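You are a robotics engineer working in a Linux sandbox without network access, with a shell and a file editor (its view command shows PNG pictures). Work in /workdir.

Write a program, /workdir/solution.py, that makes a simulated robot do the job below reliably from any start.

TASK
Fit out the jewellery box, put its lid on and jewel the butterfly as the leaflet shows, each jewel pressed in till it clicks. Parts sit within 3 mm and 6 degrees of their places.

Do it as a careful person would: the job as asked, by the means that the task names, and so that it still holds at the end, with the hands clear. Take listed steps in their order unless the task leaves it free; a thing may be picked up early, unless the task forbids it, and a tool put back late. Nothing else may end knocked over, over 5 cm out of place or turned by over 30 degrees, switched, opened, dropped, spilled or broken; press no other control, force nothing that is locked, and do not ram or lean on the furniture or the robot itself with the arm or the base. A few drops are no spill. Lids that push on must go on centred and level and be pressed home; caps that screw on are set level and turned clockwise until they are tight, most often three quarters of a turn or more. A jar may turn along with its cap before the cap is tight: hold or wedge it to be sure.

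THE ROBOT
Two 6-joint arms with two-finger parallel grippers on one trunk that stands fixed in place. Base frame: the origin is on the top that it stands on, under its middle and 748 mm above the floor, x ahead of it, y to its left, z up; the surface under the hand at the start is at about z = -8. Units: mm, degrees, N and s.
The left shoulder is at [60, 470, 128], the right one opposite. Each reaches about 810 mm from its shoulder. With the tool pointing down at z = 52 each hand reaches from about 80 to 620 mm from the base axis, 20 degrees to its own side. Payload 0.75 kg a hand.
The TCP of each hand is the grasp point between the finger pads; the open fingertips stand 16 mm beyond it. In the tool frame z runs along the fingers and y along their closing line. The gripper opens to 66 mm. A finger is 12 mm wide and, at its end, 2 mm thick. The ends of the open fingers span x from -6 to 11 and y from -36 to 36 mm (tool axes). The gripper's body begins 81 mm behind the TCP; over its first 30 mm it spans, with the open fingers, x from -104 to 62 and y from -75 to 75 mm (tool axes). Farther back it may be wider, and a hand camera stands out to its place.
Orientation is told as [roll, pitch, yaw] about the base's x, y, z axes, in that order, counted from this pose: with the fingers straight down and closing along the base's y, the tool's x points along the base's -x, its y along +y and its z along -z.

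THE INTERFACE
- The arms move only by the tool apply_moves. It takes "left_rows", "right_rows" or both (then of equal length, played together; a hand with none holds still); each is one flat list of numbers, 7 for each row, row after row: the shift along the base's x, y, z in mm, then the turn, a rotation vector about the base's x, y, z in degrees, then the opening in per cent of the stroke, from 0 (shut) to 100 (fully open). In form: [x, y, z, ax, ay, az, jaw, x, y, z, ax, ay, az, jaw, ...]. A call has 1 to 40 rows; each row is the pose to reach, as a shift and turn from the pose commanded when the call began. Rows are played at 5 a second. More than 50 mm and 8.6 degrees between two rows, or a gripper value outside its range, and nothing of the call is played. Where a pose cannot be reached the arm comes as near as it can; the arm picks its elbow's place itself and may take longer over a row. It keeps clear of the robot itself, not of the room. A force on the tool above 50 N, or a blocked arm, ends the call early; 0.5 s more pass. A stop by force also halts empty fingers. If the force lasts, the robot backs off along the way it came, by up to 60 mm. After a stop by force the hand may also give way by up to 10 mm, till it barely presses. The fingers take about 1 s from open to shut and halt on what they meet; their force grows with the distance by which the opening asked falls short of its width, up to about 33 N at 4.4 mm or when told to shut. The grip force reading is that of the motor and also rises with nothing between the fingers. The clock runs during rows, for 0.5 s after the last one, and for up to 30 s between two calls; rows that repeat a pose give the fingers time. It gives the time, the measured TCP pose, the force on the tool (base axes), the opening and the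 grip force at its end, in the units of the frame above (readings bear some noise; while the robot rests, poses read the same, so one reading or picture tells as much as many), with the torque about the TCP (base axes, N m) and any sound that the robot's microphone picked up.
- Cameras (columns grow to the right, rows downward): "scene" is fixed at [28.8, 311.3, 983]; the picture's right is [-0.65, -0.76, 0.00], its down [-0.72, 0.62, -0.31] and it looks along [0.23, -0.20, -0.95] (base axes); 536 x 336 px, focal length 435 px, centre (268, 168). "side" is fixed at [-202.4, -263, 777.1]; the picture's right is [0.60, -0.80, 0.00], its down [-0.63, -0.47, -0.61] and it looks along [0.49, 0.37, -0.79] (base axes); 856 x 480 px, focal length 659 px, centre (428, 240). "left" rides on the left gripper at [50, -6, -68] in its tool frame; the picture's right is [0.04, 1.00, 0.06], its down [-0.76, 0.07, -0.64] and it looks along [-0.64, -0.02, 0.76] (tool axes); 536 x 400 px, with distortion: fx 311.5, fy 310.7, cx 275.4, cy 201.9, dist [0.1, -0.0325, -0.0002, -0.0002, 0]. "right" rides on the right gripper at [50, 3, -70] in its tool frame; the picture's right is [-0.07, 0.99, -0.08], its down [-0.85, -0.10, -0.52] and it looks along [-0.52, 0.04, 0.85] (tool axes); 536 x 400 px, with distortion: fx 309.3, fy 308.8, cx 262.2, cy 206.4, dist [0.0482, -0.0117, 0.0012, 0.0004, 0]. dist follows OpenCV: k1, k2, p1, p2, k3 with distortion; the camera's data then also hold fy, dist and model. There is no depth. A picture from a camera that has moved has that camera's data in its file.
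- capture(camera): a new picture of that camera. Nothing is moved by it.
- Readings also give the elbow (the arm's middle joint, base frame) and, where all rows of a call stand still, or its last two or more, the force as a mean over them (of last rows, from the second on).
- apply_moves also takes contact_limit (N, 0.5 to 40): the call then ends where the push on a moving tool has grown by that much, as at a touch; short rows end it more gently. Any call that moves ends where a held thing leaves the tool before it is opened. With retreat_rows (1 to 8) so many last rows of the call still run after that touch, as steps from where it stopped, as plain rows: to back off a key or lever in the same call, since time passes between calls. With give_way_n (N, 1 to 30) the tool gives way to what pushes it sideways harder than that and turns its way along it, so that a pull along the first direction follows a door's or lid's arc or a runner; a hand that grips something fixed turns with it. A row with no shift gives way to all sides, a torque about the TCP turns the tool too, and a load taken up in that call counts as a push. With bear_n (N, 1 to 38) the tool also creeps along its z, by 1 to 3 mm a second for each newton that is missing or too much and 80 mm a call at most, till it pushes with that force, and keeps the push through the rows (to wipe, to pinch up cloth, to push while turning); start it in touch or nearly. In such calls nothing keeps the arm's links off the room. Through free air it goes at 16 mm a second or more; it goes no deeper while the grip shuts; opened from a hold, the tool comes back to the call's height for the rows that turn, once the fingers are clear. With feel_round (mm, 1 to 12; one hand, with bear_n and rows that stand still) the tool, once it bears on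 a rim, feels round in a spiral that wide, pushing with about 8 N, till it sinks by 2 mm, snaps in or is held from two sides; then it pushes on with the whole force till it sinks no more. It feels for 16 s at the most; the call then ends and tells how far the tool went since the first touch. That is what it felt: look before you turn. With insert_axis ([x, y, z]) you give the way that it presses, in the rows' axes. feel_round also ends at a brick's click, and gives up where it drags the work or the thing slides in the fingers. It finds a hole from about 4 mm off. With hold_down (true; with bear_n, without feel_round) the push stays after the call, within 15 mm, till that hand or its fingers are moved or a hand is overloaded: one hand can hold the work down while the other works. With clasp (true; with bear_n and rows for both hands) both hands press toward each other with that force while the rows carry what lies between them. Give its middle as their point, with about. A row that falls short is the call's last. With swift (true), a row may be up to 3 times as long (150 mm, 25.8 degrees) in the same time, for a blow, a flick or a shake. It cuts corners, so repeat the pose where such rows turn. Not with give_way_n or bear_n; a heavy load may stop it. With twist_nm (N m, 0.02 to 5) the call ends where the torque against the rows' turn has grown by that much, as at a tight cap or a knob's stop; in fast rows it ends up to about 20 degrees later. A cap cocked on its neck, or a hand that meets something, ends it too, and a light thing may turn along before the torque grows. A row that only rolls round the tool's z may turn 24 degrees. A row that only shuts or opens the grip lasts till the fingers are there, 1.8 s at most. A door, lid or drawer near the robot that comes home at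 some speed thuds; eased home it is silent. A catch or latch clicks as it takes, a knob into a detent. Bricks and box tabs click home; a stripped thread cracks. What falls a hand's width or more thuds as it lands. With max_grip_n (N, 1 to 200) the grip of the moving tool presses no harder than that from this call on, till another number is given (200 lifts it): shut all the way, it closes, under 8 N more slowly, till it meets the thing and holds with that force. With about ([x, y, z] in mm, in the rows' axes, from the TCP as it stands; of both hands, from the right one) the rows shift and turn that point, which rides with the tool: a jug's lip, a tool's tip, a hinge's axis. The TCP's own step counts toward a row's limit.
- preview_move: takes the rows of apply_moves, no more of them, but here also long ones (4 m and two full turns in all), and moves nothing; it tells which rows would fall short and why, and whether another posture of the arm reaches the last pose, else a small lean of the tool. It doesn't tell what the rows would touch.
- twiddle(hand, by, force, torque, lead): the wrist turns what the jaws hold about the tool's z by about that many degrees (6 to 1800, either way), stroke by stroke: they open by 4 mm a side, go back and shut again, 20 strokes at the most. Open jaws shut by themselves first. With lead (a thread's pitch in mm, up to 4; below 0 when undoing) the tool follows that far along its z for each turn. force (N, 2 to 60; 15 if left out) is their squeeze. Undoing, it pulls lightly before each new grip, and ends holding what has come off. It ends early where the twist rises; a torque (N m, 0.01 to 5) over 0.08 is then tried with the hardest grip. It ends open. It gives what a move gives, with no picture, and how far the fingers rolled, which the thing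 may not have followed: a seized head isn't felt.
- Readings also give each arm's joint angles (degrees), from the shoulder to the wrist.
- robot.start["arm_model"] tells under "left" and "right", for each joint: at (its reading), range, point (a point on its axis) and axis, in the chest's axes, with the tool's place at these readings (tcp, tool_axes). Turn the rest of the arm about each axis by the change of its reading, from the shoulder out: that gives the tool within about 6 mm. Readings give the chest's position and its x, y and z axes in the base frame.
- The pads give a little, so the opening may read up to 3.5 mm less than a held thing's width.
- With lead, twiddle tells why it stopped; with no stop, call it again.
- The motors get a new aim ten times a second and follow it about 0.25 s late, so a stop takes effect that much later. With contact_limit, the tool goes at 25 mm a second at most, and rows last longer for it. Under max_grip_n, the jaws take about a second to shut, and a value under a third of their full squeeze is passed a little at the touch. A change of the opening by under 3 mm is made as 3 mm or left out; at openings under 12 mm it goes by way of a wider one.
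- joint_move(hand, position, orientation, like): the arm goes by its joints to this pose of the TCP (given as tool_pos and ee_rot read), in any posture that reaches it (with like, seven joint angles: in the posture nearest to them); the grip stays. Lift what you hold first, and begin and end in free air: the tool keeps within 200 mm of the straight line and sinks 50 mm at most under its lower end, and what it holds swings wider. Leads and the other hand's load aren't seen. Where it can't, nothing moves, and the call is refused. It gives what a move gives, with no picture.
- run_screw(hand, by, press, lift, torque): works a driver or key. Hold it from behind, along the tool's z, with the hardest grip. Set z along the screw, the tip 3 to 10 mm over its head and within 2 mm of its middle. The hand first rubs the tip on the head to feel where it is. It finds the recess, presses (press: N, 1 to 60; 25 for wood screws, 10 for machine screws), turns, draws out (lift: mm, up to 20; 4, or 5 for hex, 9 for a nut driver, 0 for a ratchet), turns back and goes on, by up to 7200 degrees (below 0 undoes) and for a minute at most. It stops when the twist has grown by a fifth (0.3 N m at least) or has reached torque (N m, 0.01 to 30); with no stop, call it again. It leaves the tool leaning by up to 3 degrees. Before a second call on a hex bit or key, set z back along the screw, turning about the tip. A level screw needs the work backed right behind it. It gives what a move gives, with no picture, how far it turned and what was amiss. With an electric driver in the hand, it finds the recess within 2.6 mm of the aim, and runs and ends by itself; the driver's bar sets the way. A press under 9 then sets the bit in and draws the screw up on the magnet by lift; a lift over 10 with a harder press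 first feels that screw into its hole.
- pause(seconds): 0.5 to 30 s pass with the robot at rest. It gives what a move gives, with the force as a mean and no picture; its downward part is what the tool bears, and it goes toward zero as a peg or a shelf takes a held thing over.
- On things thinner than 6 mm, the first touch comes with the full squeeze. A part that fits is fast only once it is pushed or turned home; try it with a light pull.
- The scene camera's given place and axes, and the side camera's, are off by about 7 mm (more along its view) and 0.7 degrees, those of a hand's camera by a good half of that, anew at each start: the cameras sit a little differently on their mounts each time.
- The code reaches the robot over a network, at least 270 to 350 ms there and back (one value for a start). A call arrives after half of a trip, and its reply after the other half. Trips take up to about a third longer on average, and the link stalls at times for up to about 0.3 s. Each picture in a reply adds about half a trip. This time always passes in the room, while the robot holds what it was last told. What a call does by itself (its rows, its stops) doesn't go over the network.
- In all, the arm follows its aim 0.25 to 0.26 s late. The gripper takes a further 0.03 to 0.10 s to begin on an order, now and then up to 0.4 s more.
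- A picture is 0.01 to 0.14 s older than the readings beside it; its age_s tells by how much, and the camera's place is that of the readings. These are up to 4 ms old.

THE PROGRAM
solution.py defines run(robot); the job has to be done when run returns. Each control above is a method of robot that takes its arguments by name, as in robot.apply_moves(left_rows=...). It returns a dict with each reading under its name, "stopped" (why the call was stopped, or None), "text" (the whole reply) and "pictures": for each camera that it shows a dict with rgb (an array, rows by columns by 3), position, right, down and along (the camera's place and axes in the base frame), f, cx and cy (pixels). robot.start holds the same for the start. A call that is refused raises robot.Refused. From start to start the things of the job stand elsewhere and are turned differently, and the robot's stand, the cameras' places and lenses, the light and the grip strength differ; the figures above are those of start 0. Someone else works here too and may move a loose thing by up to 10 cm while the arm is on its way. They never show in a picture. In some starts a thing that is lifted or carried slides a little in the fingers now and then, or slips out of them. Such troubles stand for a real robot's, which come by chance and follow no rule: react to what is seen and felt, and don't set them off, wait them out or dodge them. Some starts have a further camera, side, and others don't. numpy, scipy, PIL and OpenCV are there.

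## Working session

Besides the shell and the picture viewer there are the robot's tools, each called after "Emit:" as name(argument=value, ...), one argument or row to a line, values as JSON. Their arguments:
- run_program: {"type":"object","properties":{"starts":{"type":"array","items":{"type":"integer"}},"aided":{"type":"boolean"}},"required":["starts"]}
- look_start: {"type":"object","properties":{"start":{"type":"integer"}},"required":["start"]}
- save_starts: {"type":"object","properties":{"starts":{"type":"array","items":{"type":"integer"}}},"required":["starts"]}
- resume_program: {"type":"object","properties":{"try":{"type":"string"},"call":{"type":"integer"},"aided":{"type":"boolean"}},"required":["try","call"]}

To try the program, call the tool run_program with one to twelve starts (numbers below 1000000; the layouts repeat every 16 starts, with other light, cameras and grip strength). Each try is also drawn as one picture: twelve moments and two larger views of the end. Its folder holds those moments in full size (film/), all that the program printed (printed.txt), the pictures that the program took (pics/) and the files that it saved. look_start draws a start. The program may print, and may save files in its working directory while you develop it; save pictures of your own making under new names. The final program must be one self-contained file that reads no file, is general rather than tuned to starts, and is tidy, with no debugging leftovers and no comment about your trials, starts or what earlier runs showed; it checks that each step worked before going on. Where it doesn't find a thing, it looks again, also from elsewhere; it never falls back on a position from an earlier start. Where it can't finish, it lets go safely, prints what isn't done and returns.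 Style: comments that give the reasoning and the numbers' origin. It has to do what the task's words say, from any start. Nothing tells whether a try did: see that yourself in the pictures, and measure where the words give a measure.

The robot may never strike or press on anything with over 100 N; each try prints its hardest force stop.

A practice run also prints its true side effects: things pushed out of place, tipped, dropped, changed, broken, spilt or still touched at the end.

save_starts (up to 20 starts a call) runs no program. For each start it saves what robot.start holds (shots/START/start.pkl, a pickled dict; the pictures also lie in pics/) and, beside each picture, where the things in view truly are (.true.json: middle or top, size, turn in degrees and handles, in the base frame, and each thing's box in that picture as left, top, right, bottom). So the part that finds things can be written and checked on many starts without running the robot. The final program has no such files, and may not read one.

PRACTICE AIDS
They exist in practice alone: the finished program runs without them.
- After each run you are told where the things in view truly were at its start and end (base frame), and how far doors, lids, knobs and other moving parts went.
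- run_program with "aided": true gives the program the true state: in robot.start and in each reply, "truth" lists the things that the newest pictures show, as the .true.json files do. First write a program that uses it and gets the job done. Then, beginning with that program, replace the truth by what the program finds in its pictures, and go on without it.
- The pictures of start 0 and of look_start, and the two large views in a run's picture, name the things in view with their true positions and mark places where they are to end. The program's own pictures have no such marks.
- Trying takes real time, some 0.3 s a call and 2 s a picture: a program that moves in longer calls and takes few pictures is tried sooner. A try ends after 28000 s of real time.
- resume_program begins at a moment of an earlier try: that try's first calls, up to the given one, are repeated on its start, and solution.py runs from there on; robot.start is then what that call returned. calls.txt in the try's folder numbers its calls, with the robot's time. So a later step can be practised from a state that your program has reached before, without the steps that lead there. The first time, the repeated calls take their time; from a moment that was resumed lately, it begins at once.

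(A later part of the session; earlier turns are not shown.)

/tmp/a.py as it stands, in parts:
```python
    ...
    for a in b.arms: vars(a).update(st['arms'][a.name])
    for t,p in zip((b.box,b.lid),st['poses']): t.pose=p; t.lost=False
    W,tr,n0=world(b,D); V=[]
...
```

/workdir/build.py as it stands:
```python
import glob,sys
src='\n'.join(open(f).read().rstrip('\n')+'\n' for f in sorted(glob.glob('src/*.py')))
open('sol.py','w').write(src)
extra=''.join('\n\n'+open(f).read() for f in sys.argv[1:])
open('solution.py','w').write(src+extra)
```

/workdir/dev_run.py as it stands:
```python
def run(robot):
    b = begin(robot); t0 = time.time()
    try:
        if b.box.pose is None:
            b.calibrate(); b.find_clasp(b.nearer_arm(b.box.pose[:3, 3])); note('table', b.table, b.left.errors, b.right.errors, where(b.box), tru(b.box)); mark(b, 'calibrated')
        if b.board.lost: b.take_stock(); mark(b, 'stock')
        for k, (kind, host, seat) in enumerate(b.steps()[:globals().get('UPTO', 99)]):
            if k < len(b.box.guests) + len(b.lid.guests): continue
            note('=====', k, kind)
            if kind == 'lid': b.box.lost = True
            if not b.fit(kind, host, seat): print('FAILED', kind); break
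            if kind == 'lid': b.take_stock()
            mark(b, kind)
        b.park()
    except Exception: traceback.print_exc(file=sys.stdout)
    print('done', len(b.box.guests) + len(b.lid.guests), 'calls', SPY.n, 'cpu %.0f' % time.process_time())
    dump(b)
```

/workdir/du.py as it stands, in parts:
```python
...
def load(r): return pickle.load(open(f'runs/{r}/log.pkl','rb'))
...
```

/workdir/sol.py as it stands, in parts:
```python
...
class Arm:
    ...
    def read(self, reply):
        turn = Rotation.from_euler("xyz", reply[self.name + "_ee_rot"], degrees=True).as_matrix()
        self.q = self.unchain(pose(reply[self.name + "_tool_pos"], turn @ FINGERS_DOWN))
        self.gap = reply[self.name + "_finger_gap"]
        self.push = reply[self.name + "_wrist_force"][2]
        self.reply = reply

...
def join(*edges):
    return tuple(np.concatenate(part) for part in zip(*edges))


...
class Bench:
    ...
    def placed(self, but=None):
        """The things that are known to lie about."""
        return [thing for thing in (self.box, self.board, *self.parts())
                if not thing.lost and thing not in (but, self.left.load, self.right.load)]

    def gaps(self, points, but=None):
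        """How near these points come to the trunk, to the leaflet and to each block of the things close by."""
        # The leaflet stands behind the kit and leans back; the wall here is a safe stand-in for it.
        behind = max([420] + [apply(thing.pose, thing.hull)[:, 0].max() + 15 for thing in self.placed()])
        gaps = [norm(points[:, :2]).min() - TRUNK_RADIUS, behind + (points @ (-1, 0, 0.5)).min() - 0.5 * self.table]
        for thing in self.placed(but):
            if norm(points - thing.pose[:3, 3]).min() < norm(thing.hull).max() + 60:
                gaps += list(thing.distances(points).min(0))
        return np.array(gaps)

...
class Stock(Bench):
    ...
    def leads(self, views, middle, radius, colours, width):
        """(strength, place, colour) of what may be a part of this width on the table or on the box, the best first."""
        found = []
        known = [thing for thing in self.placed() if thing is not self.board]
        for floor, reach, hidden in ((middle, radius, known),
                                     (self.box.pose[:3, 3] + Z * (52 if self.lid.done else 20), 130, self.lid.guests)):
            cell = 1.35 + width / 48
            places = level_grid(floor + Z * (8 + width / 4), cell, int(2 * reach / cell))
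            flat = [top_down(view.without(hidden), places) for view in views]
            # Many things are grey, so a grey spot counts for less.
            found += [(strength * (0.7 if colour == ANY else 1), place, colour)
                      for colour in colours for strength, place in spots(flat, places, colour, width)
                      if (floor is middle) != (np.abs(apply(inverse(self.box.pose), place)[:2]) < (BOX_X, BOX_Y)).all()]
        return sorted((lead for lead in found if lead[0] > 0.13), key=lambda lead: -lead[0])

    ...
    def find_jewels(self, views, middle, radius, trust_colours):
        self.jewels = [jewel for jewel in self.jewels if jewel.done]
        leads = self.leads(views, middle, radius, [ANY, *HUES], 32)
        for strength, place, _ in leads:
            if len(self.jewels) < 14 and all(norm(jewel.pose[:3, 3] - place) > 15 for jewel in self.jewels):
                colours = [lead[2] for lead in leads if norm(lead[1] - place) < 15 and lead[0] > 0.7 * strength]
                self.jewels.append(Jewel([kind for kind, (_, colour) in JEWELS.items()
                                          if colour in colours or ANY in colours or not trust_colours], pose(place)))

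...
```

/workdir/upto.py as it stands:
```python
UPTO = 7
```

```bash
cd /workdir && sed -i "s/^    for t,p in zip((b.box/    for a in b.arms: a.errors=np.insert(a.errors,9,[0,0,0])\n&/" /tmp/a.py && OMP_NUM_THREADS=1 python3 /tmp/a.py
```

```text
Traceback (most recent call last):
  File "/tmp/a.py", line 12, in <module>
    p=dict(l['pic']); p['rgb']=cv2.imdecode(p['rgb'],1); v=View(p); v.arm=getattr(b,l['h']); v.q=l['q']; v.gap=l['gap']; v.arm.register(v); V.append(v)
                                                                                                                         ~~~~~~~~~~~~~~^^^
  File "/workdir/sol.py", line 322, in register
    view.pose = self.tool(view.q) @ self.mount
                ~~~~~~~~~^^^^^^^^
  File "/workdir/sol.py", line 175, in tool
    return shifted(twist_pose(errors[6:12]) @ T @ twist_pose(errors[12:]), self.shoulder)
                                                  ~~~~~~~~~~^^^^^^^^^^^^^
  File "/workdir/sol.py", line 71, in twist_pose
    return pose(twist[:3], rot(twist[3:]))
                           ~~~^^^^^^^^^^^
  File "/workdir/sol.py", line 44, in rot
    return cv2.Rodrigues(np.radians(np.asarray(vector, float)))[0]
           ~~~~~~~~~~~~~^^^^^^^^^^^^^^^^^^^^^^^^^^^^^^^^^^^^^^^
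cv2.error: OpenCV(4.12.0) /io/opencv/modules/calib3d/src/calibration_base.cpp:131: error: (-2:Unspecified error) in function 'void cv::Rodrigues(cv::InputArray, cv::OutputArray, cv::OutputArray)'
> Input matrix must be 1x3 or 3x1 for a rotation vector, or 3x3 for a rotation matrix:
>     '((srcSz == Size(3, 1) || srcSz == Size(1, 3)) && srccn == 1) || (srcSz == Size(1, 1) && srccn == 3) || (srcSz == Size(3, 3) && srccn == 1)'
> where
>     'srcSz' is [1 x 6]
```

```bash
cd /workdir && python3 -c "
from du import *
for s in (17,22): print({k:len(v['errors']) for k,v in load('016_start%d'%s)['state']['arms'].items()})"; sed -n 1,14p /tmp/a.py | cut -c1-150
```

```text
{'left': 15, 'right': 18}
{'left': 15, 'right': 18}
import sys,time; sys.path.insert(0,'/workdir')
from du import *; from sol import *; import sol
for s in (17,22):
    D=load('016_start%d'%s)
    b=Fitter(FR(pickle.load(open(f'shots/{s%16}/start.pkl','rb')))); st=D['state']; b.table=st['table']
    for a in b.arms: vars(a).update(st['arms'][a.name])
    for a in b.arms: a.errors=np.insert(a.errors,9,[0,0,0])
    for t,p in zip((b.box,b.lid),st['poses']): t.pose=p; t.lost=False
    W,tr,n0=world(b,D); V=[]
    for l in D['log']:
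        if l['kind']=='look' and l['n']>n0:
            p=dict(l['pic']); p['rgb']=cv2.imdecode(p['rgb'],1); v=View(p); v.arm=getattr(b,l['h']); v.q=l['q']; v.gap=l['gap']; v.arm.register(v); V.
    b.survey=lambda wide:V[:6]; b.circle=lambda *a:[]; b.polish=lambda *a:0
    b.close_views=lambda arm,p,d:sorted(V[6:],key=lambda v:norm(v.project(p)-(268,135)))[:2]
```

```bash
cd /workdir && sed -i "s/a.errors=np.insert(a.errors,9,\[0,0,0\])/a.errors=np.insert(a.errors,9,[0]*(18-len(a.errors)))/" /tmp/a.py && OMP_NUM_THREADS=1 python3 /tmp/a.py
```

```text
stock 7.579608201980591
box [320.11 175.84  -3.01] 
board [316.35 -84.51  -2.91] 
long divider [315.71 -84.11  21.7 ] ['long divider']
short divider [365.29 -45.9   22.4 ] ['short divider']
short divider [407.87 -53.72  22.22] ['short divider']
ring pad [ 399.46 -178.34   25.21] ['ring pad']
lid [331.88 389.31  13.49] ['lid']
jewel [285.97 -82.22  12.9 ] ['large purple jewel']
jewel [287.98 -39.87  12.9 ] ['small teal jewel', 'large teal jewel']
jewel [ 283.95 -124.57   12.9 ] ['small blue jewel']
jewel [ 257.73 -193.14   12.9 ] ['large purple jewel']
jewel [290.    42.81  12.9 ] ['small teal jewel', 'large teal jewel']
jewel [247.65 -35.84  12.9 ] ['small teal jewel', 'large teal jewel']
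jewel [ 308.15 -195.16   12.9 ] ['small blue jewel']
jewel [336.38  42.81  12.9 ] ['small pink jewel']
jewel [425.12 -53.99  12.9 ] ['small teal jewel', 'large teal jewel']
jewel [521.92 119.44  12.9 ] ['small teal jewel', 'large teal jewel']
jewel [483.6  115.41  12.9 ] ['large purple jewel']
jewel [515.87 133.56  12.9 ] ['small pink jewel']
jewel [505.78 117.43  12.9 ] ['small blue jewel']
jewel [ 173.03 -140.71   12.9 ] ['small pink jewel', 'small teal jewel', 'small blue jewel', 'large teal jewel', 'large purple jewel']
long divider left -20 [0. 0. 4.] 5.058815591923841 14.0 True 4.999999999999998 [390. 610.] 0.22820448875427246
short divider left -10 [-16.   0.   4.] 6.494226593312151 14.0 True 2.499999999999994 [130.  90.] 0.19034576416015625
short divider left -20 [-16.   0.   4.] 9.003636780481209 14.0 True 4.999999999999998 [130.  90.] 0.24294590950012207
ring pad right 0 [0.  0.  2.5] 0.19060182807040715 55.0 False inf [140. -40.] 0.2069873809814453
lid left 0 [0. 0. 4.] 0.0 25 True 0.0 [340. 400.] 0.04877638816833496
small pink jewel left 0 [ 0.   0.  -1.7] 0.0 28.0 True 6.144000000000011 [190.  70.] 0.43047523498535156
small pink jewel left 0 [ 0.   0.  -1.7] 65.60607791153527 28.0 True 6.144000000000011 [390. 300.] 1.2373480796813965
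small teal jewel left 0 [ 0.   0.  -1.7] 5.048749773409676 34.0 True 9.578579319701475 [160. -40.] 1.0272338390350342
small teal jewel left 0 [ 0.   0.  -1.7] 0.0 34.0 True 9.578579319701557 [190.  70.] 0.5031206607818604
stock 7.315813302993774
box [310.07 166.78  -6.49] 
board [291.39 -76.64  -6.11] 
long divider [307.5  -77.83  18.81] ['long divider']
short divider [339.98 -37.81  18.94] ['short divider']
short divider [369.89 -39.69  18.91] ['short divider']
ring pad [ 353.78 -197.55   16.68] ['ring pad']
lid [288.91 450.74  10.01] ['lid']
jewel [225.47  13.58   9.6 ] ['large purple jewel']
jewel [263.78 -32.81   9.6 ] ['small teal jewel', 'large teal jewel']
jewel [ 257.73 -117.51    9.6 ] ['small pink jewel']
jewel [259.75 -75.16   9.6 ] ['small teal jewel', 'large teal jewel']
jewel [290.    53.91   9.6 ] ['small pink jewel']
jewel [221.43 -28.77   9.6 ] ['small blue jewel']
jewel [ 215.38 -113.47    9.6 ] ['small teal jewel', 'large teal jewel']
jewel [396.88  49.88   9.6 ] ['small teal jewel', 'large teal jewel']
jewel [ 201.27 -226.41    9.6 ] ['small pink jewel', 'small teal jewel', 'small blue jewel', 'large teal jewel', 'large purple jewel']
jewel [503.77 110.38   9.6 ] ['large purple jewel']
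jewel [542.08 132.56   9.6 ] ['small pink jewel']
jewel [552.17 114.41   9.6 ] ['small teal jewel', 'large teal jewel']
jewel [ 259.75 -190.11    9.6 ] ['small pink jewel', 'small teal jewel', 'small blue jewel', 'large teal jewel', 'large purple jewel']
jewel [532.   112.39   9.6 ] ['small blue jewel']
long divider left 10 [0. 0. 4.] 4.1204987415804055 14.0 True 2.499999999999994 [390. 650.] 0.18468666076660156
short divider left 0 [16.  0.  4.] 5.228867500409588 14.0 True 0.0 [130. 240.] 0.12614750862121582
short divider left 10 [16.  0.  4.] 6.49317936218438 14.0 True 2.499999999999994 [130. 240.] 0.17955803871154785
ring pad right 0 [0.  0.  2.5] 7.263012732517758 55.0 False inf [130.  50.] 0.23553967475891113
lid left 0 [0. 0. 4.] 0.0 25 True 0.0 [300. 450.] 0.05034041404724121
small pink jewel left 10 [-0.31  0.   -1.74] 26.432080242099453 28.0 True 13.071595197640463 [140. -40.] 1.8029603958129883
small pink jewel left 0 [ 0.   0.  -1.7] 0.0 28.0 True 6.144000000000011 [190.  90.] 0.49112868309020996
small teal jewel left 0 [ 0.   0.  -1.7] 5.613867930667431 34.0 True 9.578579319701484 [140. -30.] 1.2655701637268066
small teal jewel left -5 [ 0.15  0.   -1.71] 8.667869993505668 34.0 True 12.79379144344735 [140. -40.] 1.628746747970581
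```

```bash
cd /workdir && cat > ed.py <<'E'
import glob
def sub(f,a,b):
    f=glob.glob('src/%s*'%f)[0] if isinstance(f,int) else f
    s=open(f).read(); assert s.count(a)==1,(f,a,s.count(a)); open(f,'w').write(s.replace(a,b))
def redo(f,name,new,nth=0):
    """replace a whole def/class (by its header text) with new text"""
    f=glob.glob('src/%s*'%f)[0] if isinstance(f,int) else f
    L=open(f).read().split('\n'); i=[k for k,l in enumerate(L) if l.strip().startswith(('def %s('%name,'class %s('%name,'class %s:'%name))][nth]
    ind=len(L[i])-len(L[i].lstrip()); j=i+1
    while j<len(L) and (not L[j].strip() or len(L[j])-len(L[j].lstrip())>ind): j+=1
    if new:
        while not L[j-1].strip(): j-=1
    open(f,'w').write('\n'.join(L[:i]+(new.strip('\n').split('\n') if new else [])+L[j:]))
E
python3 - <<'E'
from ed import *
sub(50,'''max() + 15 for thing in self.placed()])''','''max() + 15 for thing in self.placed()
                              if thing is but or thing not in self.jewels])''')
sub(60,'''        return sorted((lead for lead in found if lead[0] > 0.13), key=lambda lead: -lead[0])''','''        # Spots at the far back are more likely drawings on the leaflet.
        return sorted((lead for lead in found if lead[0] > 0.13), key=lambda lead: (lead[1][0] > 440, -lead[0]))''')
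sub(60,'len(self.jewels) < 14','len(self.jewels) < 16')
E
python3 build.py dev_log.py upto.py dev_run.py
```

```text
(no output)
```

Emit:
run_program(
  starts=[32,35,36,39,40,43],
  aided=true,
)

```text
start 32: the program ran to its end; ended at 1503 s after 789 calls; force stops 0; side effects: none; picture: runs/017_start32/film.png
truly, at the start (base frame, mm): walnut jewellery box middle [338.0, 182.0, 17.0], turned -143.0 degrees; butterfly lid middle [277.0, 400.0, 10.0], turned 4.0 degrees; long divider middle [343.0, -77.0, 17.0], turned 97.0 degrees; short divider middle [368.0, -31.0, 17.0], turned 97.0 degrees; short divider middle [398.0, -28.0, 17.0], turned 97.0 degrees; purple ring pad middle [397.0, -137.0, 18.0], turned -96.0 degrees; large teal jewel middle [246.0, -4.0, 7.0], turned 81.0 degrees; large teal jewel middle [293.0, -40.0, 7.0], turned 119.0 degrees; small pink jewel middle [302.0, -124.0, 7.0], turned -120.0 degrees; small pink jewel middle [256.0, -87.0, 7.0], turned -37.0 degrees; small blue jewel middle [277.0, 46.0, 1.0], turned -121.0 degrees; small blue jewel middle [288.0, 1.0, 7.0], turned -81.0 degrees; large purple jewel middle [221.0, -186.0, 2.0], turned 109.0 degrees; large purple jewel middle [298.0, -82.0, 7.0], turned -164.0 degrees; small teal jewel middle [261.0, -129.0, 7.0], turned -123.0 degrees; small teal jewel middle [307.0, -166.0, 7.0], turned -96.0 degrees
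truly, at the end (base frame, mm): walnut jewellery box middle [337.0, 188.0, 17.0], turned -143.0 degrees; butterfly lid middle [277.0, 400.0, 10.0], turned 4.0 degrees; long divider middle [338.0, 188.0, 16.0], turned -143.0 degrees; short divider middle [368.0, -31.0, 17.0], turned 97.0 degrees; short divider middle [398.0, -28.0, 17.0], turned 97.0 degrees; purple ring pad middle [397.0, -137.0, 18.0], turned -96.0 degrees; large teal jewel middle [246.0, -4.0, 7.0], turned 81.0 degrees; large teal jewel middle [293.0, -40.0, 7.0], turned 119.0 degrees; small pink jewel middle [303.0, -124.0, 7.0], turned -120.0 degrees; small pink jewel middle [256.0, -87.0, 7.0], turned -37.0 degrees; small blue jewel middle [277.0, 46.0, 1.0], turned -121.0 degrees; small blue jewel middle [288.0, 1.0, 7.0], turned -81.0 degrees; large purple jewel middle [221.0, -186.0, 2.0], turned 109.0 degrees; large purple jewel middle [298.0, -82.0, 7.0], turned -164.0 degrees; small teal jewel middle [261.0, -129.0, 7.0], turned -123.0 degrees; small teal jewel middle [308.0, -166.0, 7.0], turned -96.0 degrees
FAILED long divider
done 0 calls 789 cpu 43

start 35: the program ran to its end; ended at 188 s after 76 calls; force stops 0; side effects: none; picture: runs/017_start35/film.png
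truly, at the start (base frame, mm): walnut jewellery box middle [291.0, 21.0, 19.0], turned -154.0 degrees; butterfly lid middle [212.0, 249.0, 12.0], turned -12.0 degrees; long divider middle [323.0, -256.0, 19.0], turned 95.0 degrees; short divider middle [349.0, -211.0, 19.0], turned 95.0 degrees; short divider middle [378.0, -209.0, 19.0], turned 95.0 degrees; purple ring pad middle [377.0, -304.0, 21.0], turned 97.0 degrees; large teal jewel middle [229.0, -129.0, 4.0], turned 102.0 degrees; large teal jewel middle [277.0, -260.0, 9.0], turned -87.0 degrees; small pink jewel middle [231.0, -223.0, 9.0], turned 17.0 degrees; small pink jewel middle [239.0, -306.0, 9.0], turned 93.0 degrees; small blue jewel middle [269.0, -177.0, 9.0], turned 46.0 degrees; small blue jewel middle [285.0, -344.0, 9.0], turned 178.0 degrees; large purple jewel middle [243.0, -348.0, 9.0], turned 152.0 degrees; large purple jewel middle [273.0, -219.0, 9.0], turned 146.0 degrees; small teal jewel middle [281.0, -302.0, 9.0], turned 4.0 degrees; small teal jewel middle [235.0, -264.0, 9.0], turned 104.0 degrees
truly, at the end (base frame, mm): walnut jewellery box middle [291.0, 21.0, 19.0], turned -154.0 degrees; butterfly lid middle [212.0, 249.0, 12.0], turned -12.0 degrees; long divider middle [323.0, -256.0, 19.0], turned 95.0 degrees; short divider middle [349.0, -211.0, 19.0], turned 95.0 degrees; short divider middle [378.0, -209.0, 19.0], turned 95.0 degrees; purple ring pad middle [377.0, -304.0, 21.0], turned 97.0 degrees; large teal jewel middle [229.0, -129.0, 4.0], turned 102.0 degrees; large teal jewel middle [277.0, -260.0, 9.0], turned -87.0 degrees; small pink jewel middle [231.0, -223.0, 9.0], turned 17.0 degrees; small pink jewel middle [239.0, -306.0, 9.0], turned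 93.0 degrees; small blue jewel middle [269.0, -177.0, 9.0], turned 46.0 degrees; small blue jewel middle [285.0, -344.0, 9.0], turned 178.0 degrees; large purple jewel middle [243.0, -348.0, 9.0], turned 152.0 degrees; large purple jewel middle [273.0, -219.0, 9.0], turned 146.0 degrees; small teal jewel middle [281.0, -302.0, 9.0], turned 4.0 degrees; small teal jewel middle [235.0, -264.0, 9.0], turned 104.0 degrees
Traceback (most recent call last):
  File "solution.py", line 1824, in run
    b.calibrate(); b.find_clasp(b.nearer_arm(b.box.pose[:3, 3])); note('table', b.table, b.left.errors, b.right.errors, where(b.box), tru(b.box)); mark(b, 'calibrated')
                   ~~~~~~~~~~~~^^^^^^^^^^^^^^^^^^^^^^^^^^^^^^^^^
  File "solution.py", line 1355, in find_clasp
    raise Trouble("the clasp cannot be made out")
<run_path>.Trouble: the clasp cannot be made out
done 0 calls 76 cpu 20

start 36: the program ran to its end; ended at 2074 s after 908 calls; force stops 0; side effects: none; picture: runs/017_start36/film.png
truly, at the start (base frame, mm): walnut jewellery box middle [271.0, 318.0, 18.0], turned 177.0 degrees; butterfly lid middle [224.0, 609.0, 12.0], turned 105.0 degrees; long divider middle [311.0, 49.0, 19.0], turned 91.0 degrees; short divider middle [340.0, 91.0, 19.0], turned 91.0 degrees; short divider middle [370.0, 92.0, 19.0], turned 91.0 degrees; purple ring pad middle [408.0, -46.0, 15.0], turned -6.0 degrees; large teal jewel middle [202.0, 181.0, 4.0], turned 103.0 degrees; large teal jewel middle [354.0, 182.0, 4.0], turned -94.0 degrees; small pink jewel middle [223.0, 48.0, 8.0], turned -60.0 degrees; small pink jewel middle [298.0, 177.0, 3.0], turned -121.0 degrees; small blue jewel middle [222.0, 90.0, 8.0], turned -28.0 degrees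; small blue jewel middle [224.0, 6.0, 8.0], turned 80.0 degrees; large purple jewel middle [224.0, -36.0, 9.0], turned -120.0 degrees; large purple jewel middle [264.0, 90.0, 9.0], turned -134.0 degrees; small teal jewel middle [266.0, -36.0, 8.0], turned 27.0 degrees; small teal jewel middle [266.0, 6.0, 8.0], turned -106.0 degrees
truly, at the end (base frame, mm): walnut jewellery box middle [275.0, 316.0, 18.0], turned 178.0 degrees; butterfly lid middle [224.0, 609.0, 12.0], turned 105.0 degrees; long divider middle [276.0, 317.0, 17.0], turned 178.0 degrees; short divider middle [248.0, 318.0, 35.0], turned -95.0 degrees; short divider middle [242.0, 319.0, 46.0], turned 86.0 degrees; purple ring pad middle [408.0, -46.0, 15.0], turned -6.0 degrees; large teal jewel middle [202.0, 181.0, 4.0], turned 103.0 degrees; large teal jewel middle [354.0, 182.0, 4.0], turned -94.0 degrees; small pink jewel middle [223.0, 47.0, 8.0], turned -59.0 degrees; small pink jewel middle [298.0, 177.0, 3.0], turned -121.0 degrees; small blue jewel middle [222.0, 89.0, 8.0], turned -28.0 degrees; small blue jewel middle [223.0, 5.0, 8.0], turned 80.0 degrees; large purple jewel middle [224.0, -36.0, 9.0], turned -120.0 degrees; large purple jewel middle [264.0, 90.0, 9.0], turned -134.0 degrees; small teal jewel middle [266.0, -36.0, 8.0], turned 27.0 degrees; small teal jewel middle [265.0, 6.0, 8.0], turned -106.0 degrees
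the short divider does not go in; looking again
the clasp cannot be made out; looking again
the short divider does not go in; looking again
the clasp cannot be made out; looking again
the short divider is nowhere to be seen; looking again
the short divider is nowhere to be seen; looking again
the short divider is nowhere to be seen; looking again
the short divider is nowhere to be seen; looking again
FAILED short divider
done 1 calls 908 cpu 264

start 39: the program ran to its end; ended at 1739 s after 837 calls; force stops 0; side effects: none; picture: runs/017_start39/film.png
truly, at the start (base frame, mm): walnut jewellery box middle [297.0, 223.0, 20.0], turned 91.0 degrees; butterfly lid middle [263.0, 436.0, 13.0], turned -168.0 degrees; long divider middle [274.0, -89.0, 20.0], turned 95.0 degrees; short divider middle [300.0, -45.0, 20.0], turned 95.0 degrees; short divider middle [330.0, -42.0, 20.0], turned 95.0 degrees; purple ring pad middle [352.0, -182.0, 21.0], turned 48.0 degrees; large teal jewel middle [193.0, -180.0, 10.0], turned -32.0 degrees; large teal jewel middle [228.0, -93.0, 10.0], turned -164.0 degrees; small pink jewel middle [186.0, -97.0, 10.0], turned -144.0 degrees; small pink jewel middle [309.0, 54.0, 4.0], turned -131.0 degrees; small blue jewel middle [203.0, 45.0, 4.0], turned 141.0 degrees; small blue jewel middle [231.0, -135.0, 10.0], turned -140.0 degrees; large purple jewel middle [178.0, -13.0, 10.0], turned 166.0 degrees; large purple jewel middle [163.0, 37.0, 5.0], turned -178.0 degrees; small teal jewel middle [190.0, -139.0, 10.0], turned -64.0 degrees; small teal jewel middle [235.0, -177.0, 10.0], turned 41.0 degrees
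truly, at the end (base frame, mm): walnut jewellery box middle [318.0, 224.0, 20.0], turned 90.0 degrees; butterfly lid middle [319.0, 224.0, 57.0], turned 90.0 degrees; long divider middle [318.0, 223.0, 19.0], turned 90.0 degrees; short divider middle [318.0, 195.0, 19.0], turned -180.0 degrees; short divider middle [318.0, 252.0, 19.0], turned -180.0 degrees; purple ring pad middle [349.0, 223.0, 20.0], turned -89.0 degrees; large teal jewel middle [193.0, -180.0, 10.0], turned -32.0 degrees; large teal jewel middle [228.0, -92.0, 10.0], turned -164.0 degrees; small pink jewel middle [299.0, 254.0, 59.0], turned 126.0 degrees; small pink jewel middle [299.0, 194.0, 59.0], turned 125.0 degrees; small blue jewel middle [203.0, 45.0, 4.0], turned 141.0 degrees; small blue jewel middle [231.0, -134.0, 10.0], turned -140.0 degrees; large purple jewel middle [179.0, -12.0, 10.0], turned 166.0 degrees; large purple jewel middle [163.0, 37.0, 5.0], turned -178.0 degrees; small teal jewel middle [189.0, -138.0, 10.0], turned -65.0 degrees; small teal jewel middle [235.0, -176.0, 10.0], turned 41.0 degrees
the fingers met something on their way to the short divider; looking again
done 7 calls 837 cpu 67

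start 40: the program ran to its end; ended at 1941 s after 881 calls; force stops 0; side effects: none; picture: runs/017_start40/film.png
truly, at the start (base frame, mm): walnut jewellery box middle [293.0, 136.0, 16.0], turned 95.0 degrees; butterfly lid middle [279.0, 439.0, 10.0], turned -77.0 degrees; long divider middle [326.0, -104.0, 16.0], turned 96.0 degrees; short divider middle [362.0, -71.0, 16.0], turned -95.0 degrees; short divider middle [391.0, -64.0, 16.0], turned 95.0 degrees; purple ring pad middle [397.0, -164.0, 18.0], turned -9.0 degrees; large teal jewel middle [230.0, -30.0, 7.0], turned 169.0 degrees; large teal jewel middle [276.0, -67.0, 7.0], turned 133.0 degrees; small pink jewel middle [238.0, -113.0, 6.0], turned -169.0 degrees; small pink jewel middle [203.0, 16.0, 1.0], turned 82.0 degrees; small blue jewel middle [243.0, -155.0, 6.0], turned 28.0 degrees; small blue jewel middle [285.0, -151.0, 6.0], turned -47.0 degrees; large purple jewel middle [247.0, -197.0, 7.0], turned 107.0 degrees; large purple jewel middle [280.0, -109.0, 7.0], turned 62.0 degrees; small teal jewel middle [289.0, -192.0, 6.0], turned -16.0 degrees; small teal jewel middle [234.0, -71.0, 6.0], turned -156.0 degrees
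truly, at the end (base frame, mm): walnut jewellery box middle [292.0, 140.0, 16.0], turned 95.0 degrees; butterfly lid middle [279.0, 439.0, 10.0], turned -77.0 degrees; long divider middle [291.0, 141.0, 15.0], turned 95.0 degrees; short divider middle [288.0, 169.0, 15.0], turned -175.0 degrees; short divider middle [294.0, 111.0, 15.0], turned -175.0 degrees; purple ring pad middle [318.0, 145.0, 17.0], turned -85.0 degrees; large teal jewel middle [229.0, -30.0, 7.0], turned 169.0 degrees; large teal jewel middle [275.0, -67.0, 7.0], turned 133.0 degrees; small pink jewel middle [238.0, -113.0, 6.0], turned -169.0 degrees; small pink jewel middle [203.0, 16.0, 1.0], turned 82.0 degrees; small blue jewel middle [242.0, -155.0, 6.0], turned 29.0 degrees; small blue jewel middle [284.0, -151.0, 6.0], turned -47.0 degrees; large purple jewel middle [247.0, -197.0, 7.0], turned 107.0 degrees; large purple jewel middle [280.0, -109.0, 7.0], turned 62.0 degrees; small teal jewel middle [289.0, -192.0, 6.0], turned -16.0 degrees; small teal jewel middle [234.0, -71.0, 6.0], turned -156.0 degrees
the ring pad is no longer where it was; looking again
no hand can get at the ring pad; looking again
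the ring pad is no longer where it was; looking again
the ring pad is nowhere to be seen; looking again
the fingers met something on their way to the ring pad; looking again
the ring pad is no longer where it was; looking again
FAILED ring pad
done 3 calls 881 cpu 111

start 43: the program ran to its end; ended at 1087 s after 467 calls; force stops 0; side effects: none; picture: runs/017_start43/film.png
truly, at the start (base frame, mm): walnut jewellery box middle [350.0, 194.0, 23.0], turned -16.0 degrees; butterfly lid middle [276.0, 440.0, 17.0], turned 79.0 degrees; long divider middle [328.0, -57.0, 24.0], turned 88.0 degrees; short divider middle [361.0, -17.0, 24.0], turned 86.0 degrees; short divider middle [391.0, -19.0, 24.0], turned 86.0 degrees; purple ring pad middle [370.0, -126.0, 25.0], turned 166.0 degrees; large teal jewel middle [285.0, -12.0, 14.0], turned 66.0 degrees; large teal jewel middle [282.0, -54.0, 14.0], turned -81.0 degrees; small pink jewel middle [238.0, -93.0, 13.0], turned -73.0 degrees; small pink jewel middle [374.0, 73.0, 8.0], turned -131.0 degrees; small blue jewel middle [243.0, -10.0, 13.0], turned -13.0 degrees; small blue jewel middle [277.0, -138.0, 13.0], turned 98.0 degrees; large purple jewel middle [235.0, -135.0, 14.0], turned -158.0 degrees; large purple jewel middle [246.0, 32.0, 14.0], turned -60.0 degrees; small teal jewel middle [280.0, -96.0, 13.0], turned 105.0 degrees; small teal jewel middle [240.0, -52.0, 13.0], turned -87.0 degrees
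truly, at the end (base frame, mm): walnut jewellery box middle [351.0, 193.0, 23.0], turned -16.0 degrees; butterfly lid middle [276.0, 440.0, 17.0], turned 79.0 degrees; long divider middle [351.0, 193.0, 22.0], turned 164.0 degrees; short divider middle [379.0, 185.0, 22.0], turned -106.0 degrees; short divider middle [324.0, 200.0, 22.0], turned 74.0 degrees; purple ring pad middle [344.0, 163.0, 24.0], turned 163.0 degrees; large teal jewel middle [285.0, -12.0, 14.0], turned 66.0 degrees; large teal jewel middle [282.0, -54.0, 14.0], turned -81.0 degrees; small pink jewel middle [238.0, -94.0, 13.0], turned -73.0 degrees; small pink jewel middle [374.0, 73.0, 8.0], turned -131.0 degrees; small blue jewel middle [243.0, -10.0, 13.0], turned -12.0 degrees; small blue jewel middle [277.0, -138.0, 13.0], turned 98.0 degrees; large purple jewel middle [235.0, -135.0, 14.0], turned -158.0 degrees; large purple jewel middle [246.0, 32.0, 14.0], turned -60.0 degrees; small teal jewel middle [280.0, -96.0, 13.0], turned 105.0 degrees; small teal jewel middle [240.0, -52.0, 13.0], turned -87.0 degrees
the ring pad is no longer where it was; looking again
the ring pad is no longer where it was; looking again
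the ring pad is no longer where it was; looking again
the ring pad is no longer where it was; looking again
the ring pad is no longer where it was; looking again
the ring pad is no longer where it was; looking again
FAILED ring pad
done 3 calls 467 cpu 51
```

```bash
cd /workdir && cut -c1-175 runs/017_start32/notes.txt | head -48
```

```text
72 171s clasp_votes -0.20
74 177s clasp_votes -0.20
74 177s table -7.00 [-0.1 -0.   0.1 -0.6 -1.1  0.2 -0.6  0.5  1.3 -0.  -0.1  0.   1.2  0.2 -0.   0.1  0.2 -0. ] [-0.4 -0.1 -0.8  2.5 -1.3  0.7  0.6 -0.5 -0.2  0.2  0.4 -0.1  1
74 177s MARK calibrated
119 304s inspect right True ['ring pad'] [ 403.3 -133.9   22.2] y-96 t1 TRUE purple ri [ 397 -137   18] y-96 t0 
119 304s take_stock board [333.2 -76.1  -5.7] y-83 t0; long divider [349.4 -74.4  19.4] y97 t0; short divider [373.8 -28.9  19.4] y97 t0; short divider [403.5 -25.1  19.3] y97
119 304s MARK stock
119 304s ===== 0 long divider
123 312s inspect right True ['long divi'] [349.8 -74.1  19.4] y97 t0 TRUE long divi [343 -77  17] y97 t0 
123 312s plan left lean 10 at [14.  0.  4.] cost 6.99 open 14.00 direct 0.2s
128 330s track long divider 3 True 0.91/60 [-0.2  0.6 -0.1 -0.   0.   0. ]
130 333s track long divider 1 True 0.91/60 [ 0.1 -0.2  0.1  0.  -0.  -0. ]
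138 349s check_hold gap 2.90 0.79/45 [ 1.6 -0.   0.4  0.1  0.3  0.5] slid [-2.  -0.   1.1] [-0.   0.1 -0.5] TRUE long divi [344 -78  53] y97 t0
141 363s check_hold gap 2.90 0.64/36 [-0.  -0.   0.3  0.1  0.4  0.2] slid [-1.9 -0.1  0.9] [-0.1  0.4 -0.7] TRUE long divi [340 184 105] y-142 t1
141 363s track box 3 True 0.83/110 [-0.  -0.4  0.2  0.  -0.  -0. ]
143 366s check_hold gap 2.90 0.87/48 [-0.2 -0.   0.4  0.   0.1  0. ] slid [-1.6 -0.1  0.5] [-0.1  0.6 -0.8] TRUE long divi [341 184  66] y-143 t1
143 366s track box 1 True 0.89/104 [ 0.4  0.   0.   0.  -0.  -0. ]
154 386s lower from [ 0.5 -0.1 43.2] to [-2.6 -0.2 24.7] push 10.90
156 388s check_hold gap 2.90 0.89/50 [-0.2  0.   0.4 -0.1  5.1 -0.2] slid [-1.4 -0.1  0.2] [-0.   5.7 -0.5] TRUE long divi [340 184  65] y-143 t5
156 388s track box 1 FAILED 0.11/13 [-1.5 -0.3 -0.1  0.   0.  -0. ]
166 407s lower from [-0.1  0.3 43.5] to [ 0.9 -0.8 25.2] push 13.50
168 410s check_hold gap 2.90 0.93/51 [-0.3  0.   0.4 -0.1 -0.2 -0.1] slid [-1.  -0.  -0.2] [ 0.   5.5 -0.4] TRUE long divi [341 184  65] y-143 t1
168 410s track box 1 FAILED 0.08/10 [-0.  -0.3 -0.  -0.   0.  -0. ]
180 434s lower from [ 0.1 -0.1 43.7] to [-1.  -1.2 29.3] push 8.90
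182 436s check_hold gap 2.90 0.84/47 [-0.   0.   0.4 -0.   2.5 -0.2] slid [-0.9 -0.  -0.6] [ 0.   8.  -0.2] TRUE long divi [342 185  65] y-143 t3
182 436s track box 1 True 0.89/102 [-2.  -3.4  0.1  0.  -0.  -0.2]
197 462s lower from [-0.  -0.2 42.5] to [-0.9  0.2 -0.8] push 11.60
200 466s press push 22.20 off [ 2.  -0.1 -0.9] clicks 0
208 481s track box 3 True 0.91/444 [-1.2 -0.6 -0.   0.  -0.  -0.1]
208 481s inspect left True ['long divi'] [343.  188.8  15.3] y-143 t2 TRUE long divi [338 186  16] y-143 t0 off [ 0.3  0.8 -1.   0.1 -2.4 -0.1]
208 481s plan left lean 0 at [0. 0. 4.] cost 0.66 open 14.00 direct 0.1s
212 488s track long divider 3 True 0.92/68 [-0.2 -0.1  0.1  0.  -0.   0.2]
214 491s track long divider 1 True 0.89/71 [ 0.3 -0.  -0.3 -0.   0.  -0.1]
220 503s check_hold gap 2.90 0.78/54 [ 0.5  0.  -0.2 -0.2 -0.1 -0. ] slid [-1.1  0.  -0.3] [ 0.2 -0.1  0. ] TRUE long divi [338 186  50] y-143 t0
222 506s check_hold gap 2.90 0.71/49 [ 0.1  0.  -0.1 -0.  -0.1  0.1] slid [-1.2  0.1 -0.2] [ 0.2 -0.2 -0.1] TRUE long divi [338 187 106] y-143 t3
222 506s track box 3 True 0.85/116 [-0.   0.3 -0.3  0.  -0.   0. ]
224 510s check_hold gap 2.90 0.81/55 [ 0.  -0.1 -0.   0.2 -0.   0.1] slid [-1.2 -0.  -0.2] [ 0.  -0.2 -0.2] TRUE long divi [339 187  67] y-143 t2
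224 510s track box 1 True 0.91/107 [ 0.2 -0.2  0.2  0.  -0.  -0. ]
243 542s lower from [ 0.1  0.1 42.3] to [ 0.6 -0.6 -1.6] push 4.60
246 546s press push 22.00 off [-0.3  0.4 -2.2] clicks 0
254 561s track box 3 True 0.91/450 [-0.2 -0.1 -0.   0.  -0.  -0. ]
254 561s inspect left True ['long divi'] [343.8 189.1  15. ] y-143 t3 TRUE long divi [339 187  16] y-143 t0 off [-0.6  1.  -1.2  0.4 -2.5 -0.1]
254 561s plan left lean 0 at [0. 0. 4.] cost 0.80 open 14.00 direct 0.1s
258 569s track long divider 3 True 0.91/67 [ 0.2 -0.2 -0.1  0.   0.   0.2]
260 572s track long divider 1 True 0.90/73 [ 0.2 -0.  -0.  -0.  -0.  -0. ]
266 583s check_hold gap 2.90 0.79/56 [ 0.4  0.1 -0.6 -0.2 -0.   0. ] slid [-0.6  0.1  0.2] [ 0.2 -0.  -0. ] TRUE long divi [339 186  50] y-143 t1
268 587s check_hold gap 2.90 0.71/50 [ 0.1 -0.1 -0.2  0.1 -0.2  0.2] slid [-0.7  0.   0.5] [ 0.  -0.2 -0.2] TRUE long divi [338 188 106] y-143 t2
268 587s track box 3 True 0.84/116 [ 0.  -0.  -0.   0.  -0.   0.1]
```

```bash
cd /workdir && grep -v -e ' track ' -e check_hold -e MARK runs/017_start39/notes.txt | cut -c1-190 | tail -n +5; grep -h clasp_votes runs/017*/notes.txt | awk '{printf "%s:%s ",$1,$4}'
```

```text
118 316s take_stock board [260.6 -91.4  -5. ] y-85 t0; long divider [276.5 -90.2  20.3] y95 t0; short divider [332.3 -42.9  20.3] y95 t0; short divider [302.5 -45.5  20.4] y95 t0 [229 -94]2 
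118 316s ===== 0 long divider
122 325s inspect right True ['long divi'] [276.5 -89.9  19.9] y95 t0 TRUE long divi [274 -89  20] y95 t0 
122 325s plan left lean 10 at [0. 0. 4.] cost 2.47 open 14.00 direct 0.1s
160 404s lower from [ 0.3  0.2 43.7] to [0.9 0.3 3.2] push 15.00
163 408s press push 19.20 off [-1.1 -0.3  3.2] clicks 0
171 423s inspect left True ['long divi'] [299.7 220.6  20.6] y91 t0 TRUE long divi [297 223  19] y91 t0 off [-1.2 -0.1  3.2 -0.  -0.2  0.1]
171 423s plan left lean 0 at [0. 0. 4.] cost 0.04 open 14.00 direct 0.1s
209 491s lower from [-0.4 -0.3 43.5] to [1.8 0.2 2.3] push 13.10
212 496s press push 20.40 off [-1.8 -0.2  2.2] clicks 0
220 512s inspect left True ['long divi'] [300.2 221.9  17. ] y91 t2 TRUE long divi [297 223  19] y91 t0 off [ 0.1 -0.7 -0.5 -0.1 -1.9  0.2]
220 512s ===== 1 short divider
224 519s inspect left True ['short div'] [332.3 -42.8  20. ] y95 t0 TRUE short div [330 -42  20] y95 t0 
224 519s plan left lean 0 at [16.  0.  4.] cost 4.09 open 14.00 direct 0.1s
234 540s TROUBLE the fingers met something on their way to the short divider
240 551s inspect left True ['short div'] [332.2 -42.9  20. ] y95 t0 TRUE short div [330 -42  20] y95 t0 
240 551s plan left lean 0 at [16.  0.  4.] cost 4.03 open 14.00 direct 0.1s
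263 595s lower from [ 0.5  0.2 43.8] to [-0.5  0.8 35.5] push 6.90
279 621s lower from [-0.2  0.1 44.2] to [-2.   0.  25.6] push 7.50
289 637s lower from [-0.4 -0.2 43.4] to [-0.7  1.3 27.6] push 9.50
301 658s lower from [-0.1 -0.1 43.1] to [-1.   0.2 25.1] push 9.00
311 674s lower from [-0.4  0.3 42.7] to [-1.   1.  26.6] push 13.90
328 703s lower from [ 0.   0.4 43.3] to [-0.8  1.4 16.1] push 11.90
331 707s press push 19.80 off [-0.9 -0.2 12.9] clicks 0
340 721s inspect left True ['short div'] [295.7 250.8  33. ] y1 t17 TRUE short div [293 252  38] y1 t22 off [-2.9  0.3 15.7 -0.5 17.3  0.2]
340 721s plan left lean 10 at [16.  0.  4.] cost 6.02 open 14.00 direct 0.2s
366 778s lower from [-0.1 -1.5 43.5] to [ 1.  -2.  39.6] push 9.10
374 792s lower from [-0.  -0.4 43.8] to [ 1.7 -1.7 35.7] push 9.40
394 825s lower from [ 0.2 -0.5 43.6] to [ 0.4 -1.2 16.5] push 11.30
397 829s press push 8.60 off [-0.5 -1.3  8.6] clicks 0
406 844s inspect left True ['short div'] [305.5 250.4  34.7] y178 t20 TRUE short div [303 253  39] y-1 t23 off [-6.7  0.1 17.5 -1.  20.1 -2.2]
406 844s plan left lean 0 at [16.  0.  4.] cost 9.55 open 14.00 direct 0.2s
432 897s lower from [ 0.5 -0.3 43.1] to [ 1.8 -0.  27.7] push 10.80
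446 919s lower from [ 0.1  0.5 43. ] to [ 1.8 -0.7 20.9] push 11.90
449 923s press push 18.90 off [-1.8  0.8 21. ] clicks 0
458 938s inspect left True ['short div'] [295.4 250.5  39. ] y-179 t20 TRUE short div [293 252  38] y-179 t22 off [  3.3  -0.2  21.7   0.  -19.7   0.2]
458 938s plan left lean 10 at [16.  0.  4.] cost 6.42 open 14.00 direct 0.2s
494 1003s lower from [ 0.   0.  44.2] to [0.1 0.1 1.8] push 15.40
497 1007s press push 17.30 off [-0.1 -0.2  1.9] clicks 0
506 1022s inspect left True ['short div'] [298.1 249.9  16.2] y-179 t1 TRUE short div [297 252  19] y-179 t0 off [ 0.8  0.6 -0.9 -0.1 -0.9 -0.1]
506 1022s ===== 2 short divider
510 1031s inspect left True ['short div'] [302.5 -46.2  19.8] y95 t0 TRUE short div [300 -45  20] y95 t0 
510 1031s plan left lean 0 at [16.  0.  4.] cost 4.02 open 14.00 direct 0.1s
541 1102s lower from [ 0.2  0.2 43.7] to [ 0.1 -0.6  1.5] push 12.50
544 1106s press push 21.10 off [-0.2  0.6  1.5] clicks 0
552 1120s inspect left True ['short div'] [298.6 192.1  16.7] y-179 t1 TRUE short div [297 194  19] y-180 t0 off [ 0.8  0.8 -0.7 -0.4 -0.6 -0.3]
552 1120s ===== 3 ring pad
557 1138s inspect right True ['ring pad'] [ 354.7 -182.5   22.5] y48 t1 TRUE purple ri [ 352 -182   21] y48 t0 
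557 1138s plan right lean -10 at [-0.5  0.   2.7] cost 2.41 open 60.00 VIA TABLE 0.3s
576 1177s lower from [1.1 0.7 6. ] to [-0.9 -0.2  1.9] push 10.60
584 1198s inspect left True ['ring pad'] [131.  101.1  12.7] y20 t1 TRUE purple ri [128 103  10] y20 t0 
584 1198s plan left lean 0 at [0.  0.  2.5] cost 0.62 open 55.00 direct 0.1s
609 1248s lower from [ 0.  -0.4 43.9] to [ 0.6 -0.1 30.5] push 12.80
617 1262s lower from [-0.2 -0.5 42.6] to [-0.2  0.5 31.3] push 8.80
635 1294s lower from [-0.4  0.2 43.3] to [0.4 0.7 9.3] push 4.60
635 1294s press push 4.60 off [ 0.7 -1.6  9.3] clicks 0
643 1312s inspect left FAILED ['ring pad'] [330.1 224.6  27.8] y91 t0 TRUE purple ri [349 223  20] y-89 t0 off [ 2.1 -2.   8.9 -0.1 -0.4  0.2]
666 1364s inspect left True ['ring pad'] [352.3 221.4  20.7] y-90 t1 TRUE purple ri [349 223  20] y-89 t0 off [ 1.4 24.1  1.8  0.7  0.6 -0.4]
666 1364s take_stock board [260.4 -91.7  -5.1] y-85 t0 [229 -94]2 [ 195 -181]2 [181 -15]1 [166  34]1 [187 -98]1 [ 233 -136]1 [312  52]1 [205  42]1 [ 191 -138]2 [ 237 -177]2 [332 239]1 [485  
670 1372s inspect left True ['ring pad'] [351.2 220.9  12.7] y-90 t174 TRUE purple ri [349 223  20] y-89 t0 off [  1.9  23.   -6.2 174.3  -1.2   1. ]
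678 1390s clasp_votes -0.20
680 1398s clasp_votes -0.20
680 1398s locate box [321.1 222.4  -5.7] y90 t0 TRUE walnut je [318 224  20] y90 t0
684 1404s inspect left True ['ring pad'] [352.2 222.   21.2] y91 t1 TRUE purple ri [349 223  20] y-89 t0 off [-0.8 -2.2  2.1 -0.6 -0.3  0.3]
684 1404s ===== 4 lid
692 1420s clasp_votes 0.20
694 1427s clasp_votes 0.20
694 1427s locate box [321.3 223.   -5.9] y90 t0 TRUE walnut je [318 224  20] y90 t0
698 1434s inspect left True ['lid'] [265.5 435.   11.1] y-168 t0 TRUE butterfly [263 436  13] y-168 t0 
698 1434s plan left lean 0 at [0. 0. 4.] cost 0.10 open 25 direct 0.0s
720 1483s lower from [-0.2 -0.   9.7] to [ 0.3 -0.3 -0.1] push 14.70
726 1492s press push 36.90 off [-0.3 -0.3 -0.2] clicks 0
734 1505s inspect left True ['lid'] [321.7 222.4  54.9] y90 t0 TRUE butterfly [319 224  57] y90 t0 off [-0.6 -0.4  0.3  0.1 -0.1  0. ]
751 1541s take_stock board [260.3 -91.4  -5. ] y-85 t0 [229 -93]2 [ 195 -182]2 [179 -14]1 [166  33]1 [187 -97]1 [ 233 -135]1 [ 191 -139]2 [205  43]1 [312  53]1 [ 237 -178]2 [271 272]5 [290 2
751 1541s ===== 5 small pink jewel
756 1557s inspect left True ['small pin'] [188.6 -98.3  10.3] y-0 t0 TRUE small pin [186 -97  10] y-144 t0 
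756 1557s plan left lean 5 at [-0.1  0.  -1.7] cost 10.75 open 28.00 direct 1.6s
785 1638s lower from [0.4 0.1 9. ] to [0.2 0.7 2. ] push 11.80
787 1641s heard: snap
788 1642s press push 14.70 off [-0.4  0.4  0.8] clicks 1
796 1656s inspect left True ['small pin'] [301.7 252.7  59.9] y-0 t0 TRUE small pin [299 254  59] y126 t0 off [-0.1 -0.2  0.6  0.  -0.  -0.3]
796 1656s ===== 6 small pink jewel
800 1664s inspect left True ['small pin'] [311.1  52.6   5.4] y0 t0 TRUE small pin [309  54   4] y-131 t0 
800 1664s plan left lean 0 at [ 0.   0.  -1.7] cost 0.00 open 28.00 direct 0.6s
824 1712s lower from [ 0.1 -0.1  9.4] to [-0.9 -0.8  0.6] push 14.50
827 1717s heard: snap
828 1718s press push 22.60 off [-0.7 -0.1 -0.4] clicks 1
836 1732s inspect left True ['small pin'] [302.2 192.6  59.9] y0 t0 TRUE small pin [299 194  59] y125 t0 off [-0.   0.1  0.6  0.  -0.  -0.3]
72:-0.20 74:-0.20 70:0.20 72:0.00 74:0.00 76:0.00 75:-0.20 77:-0.20 325:0.00 327:0.00 329:0.00 331:0.00 349:-0.20 351:-0.20 475:0.00 477:0.00 479:0.00 481:0.00 499:0.20 501:0.20 72:-0.20 74:-0.20 678:-0.20 680:-0.20 692:0.20 694:0.20 73:-0.20 75:-0.20 72:0.20 74:0.20 
```

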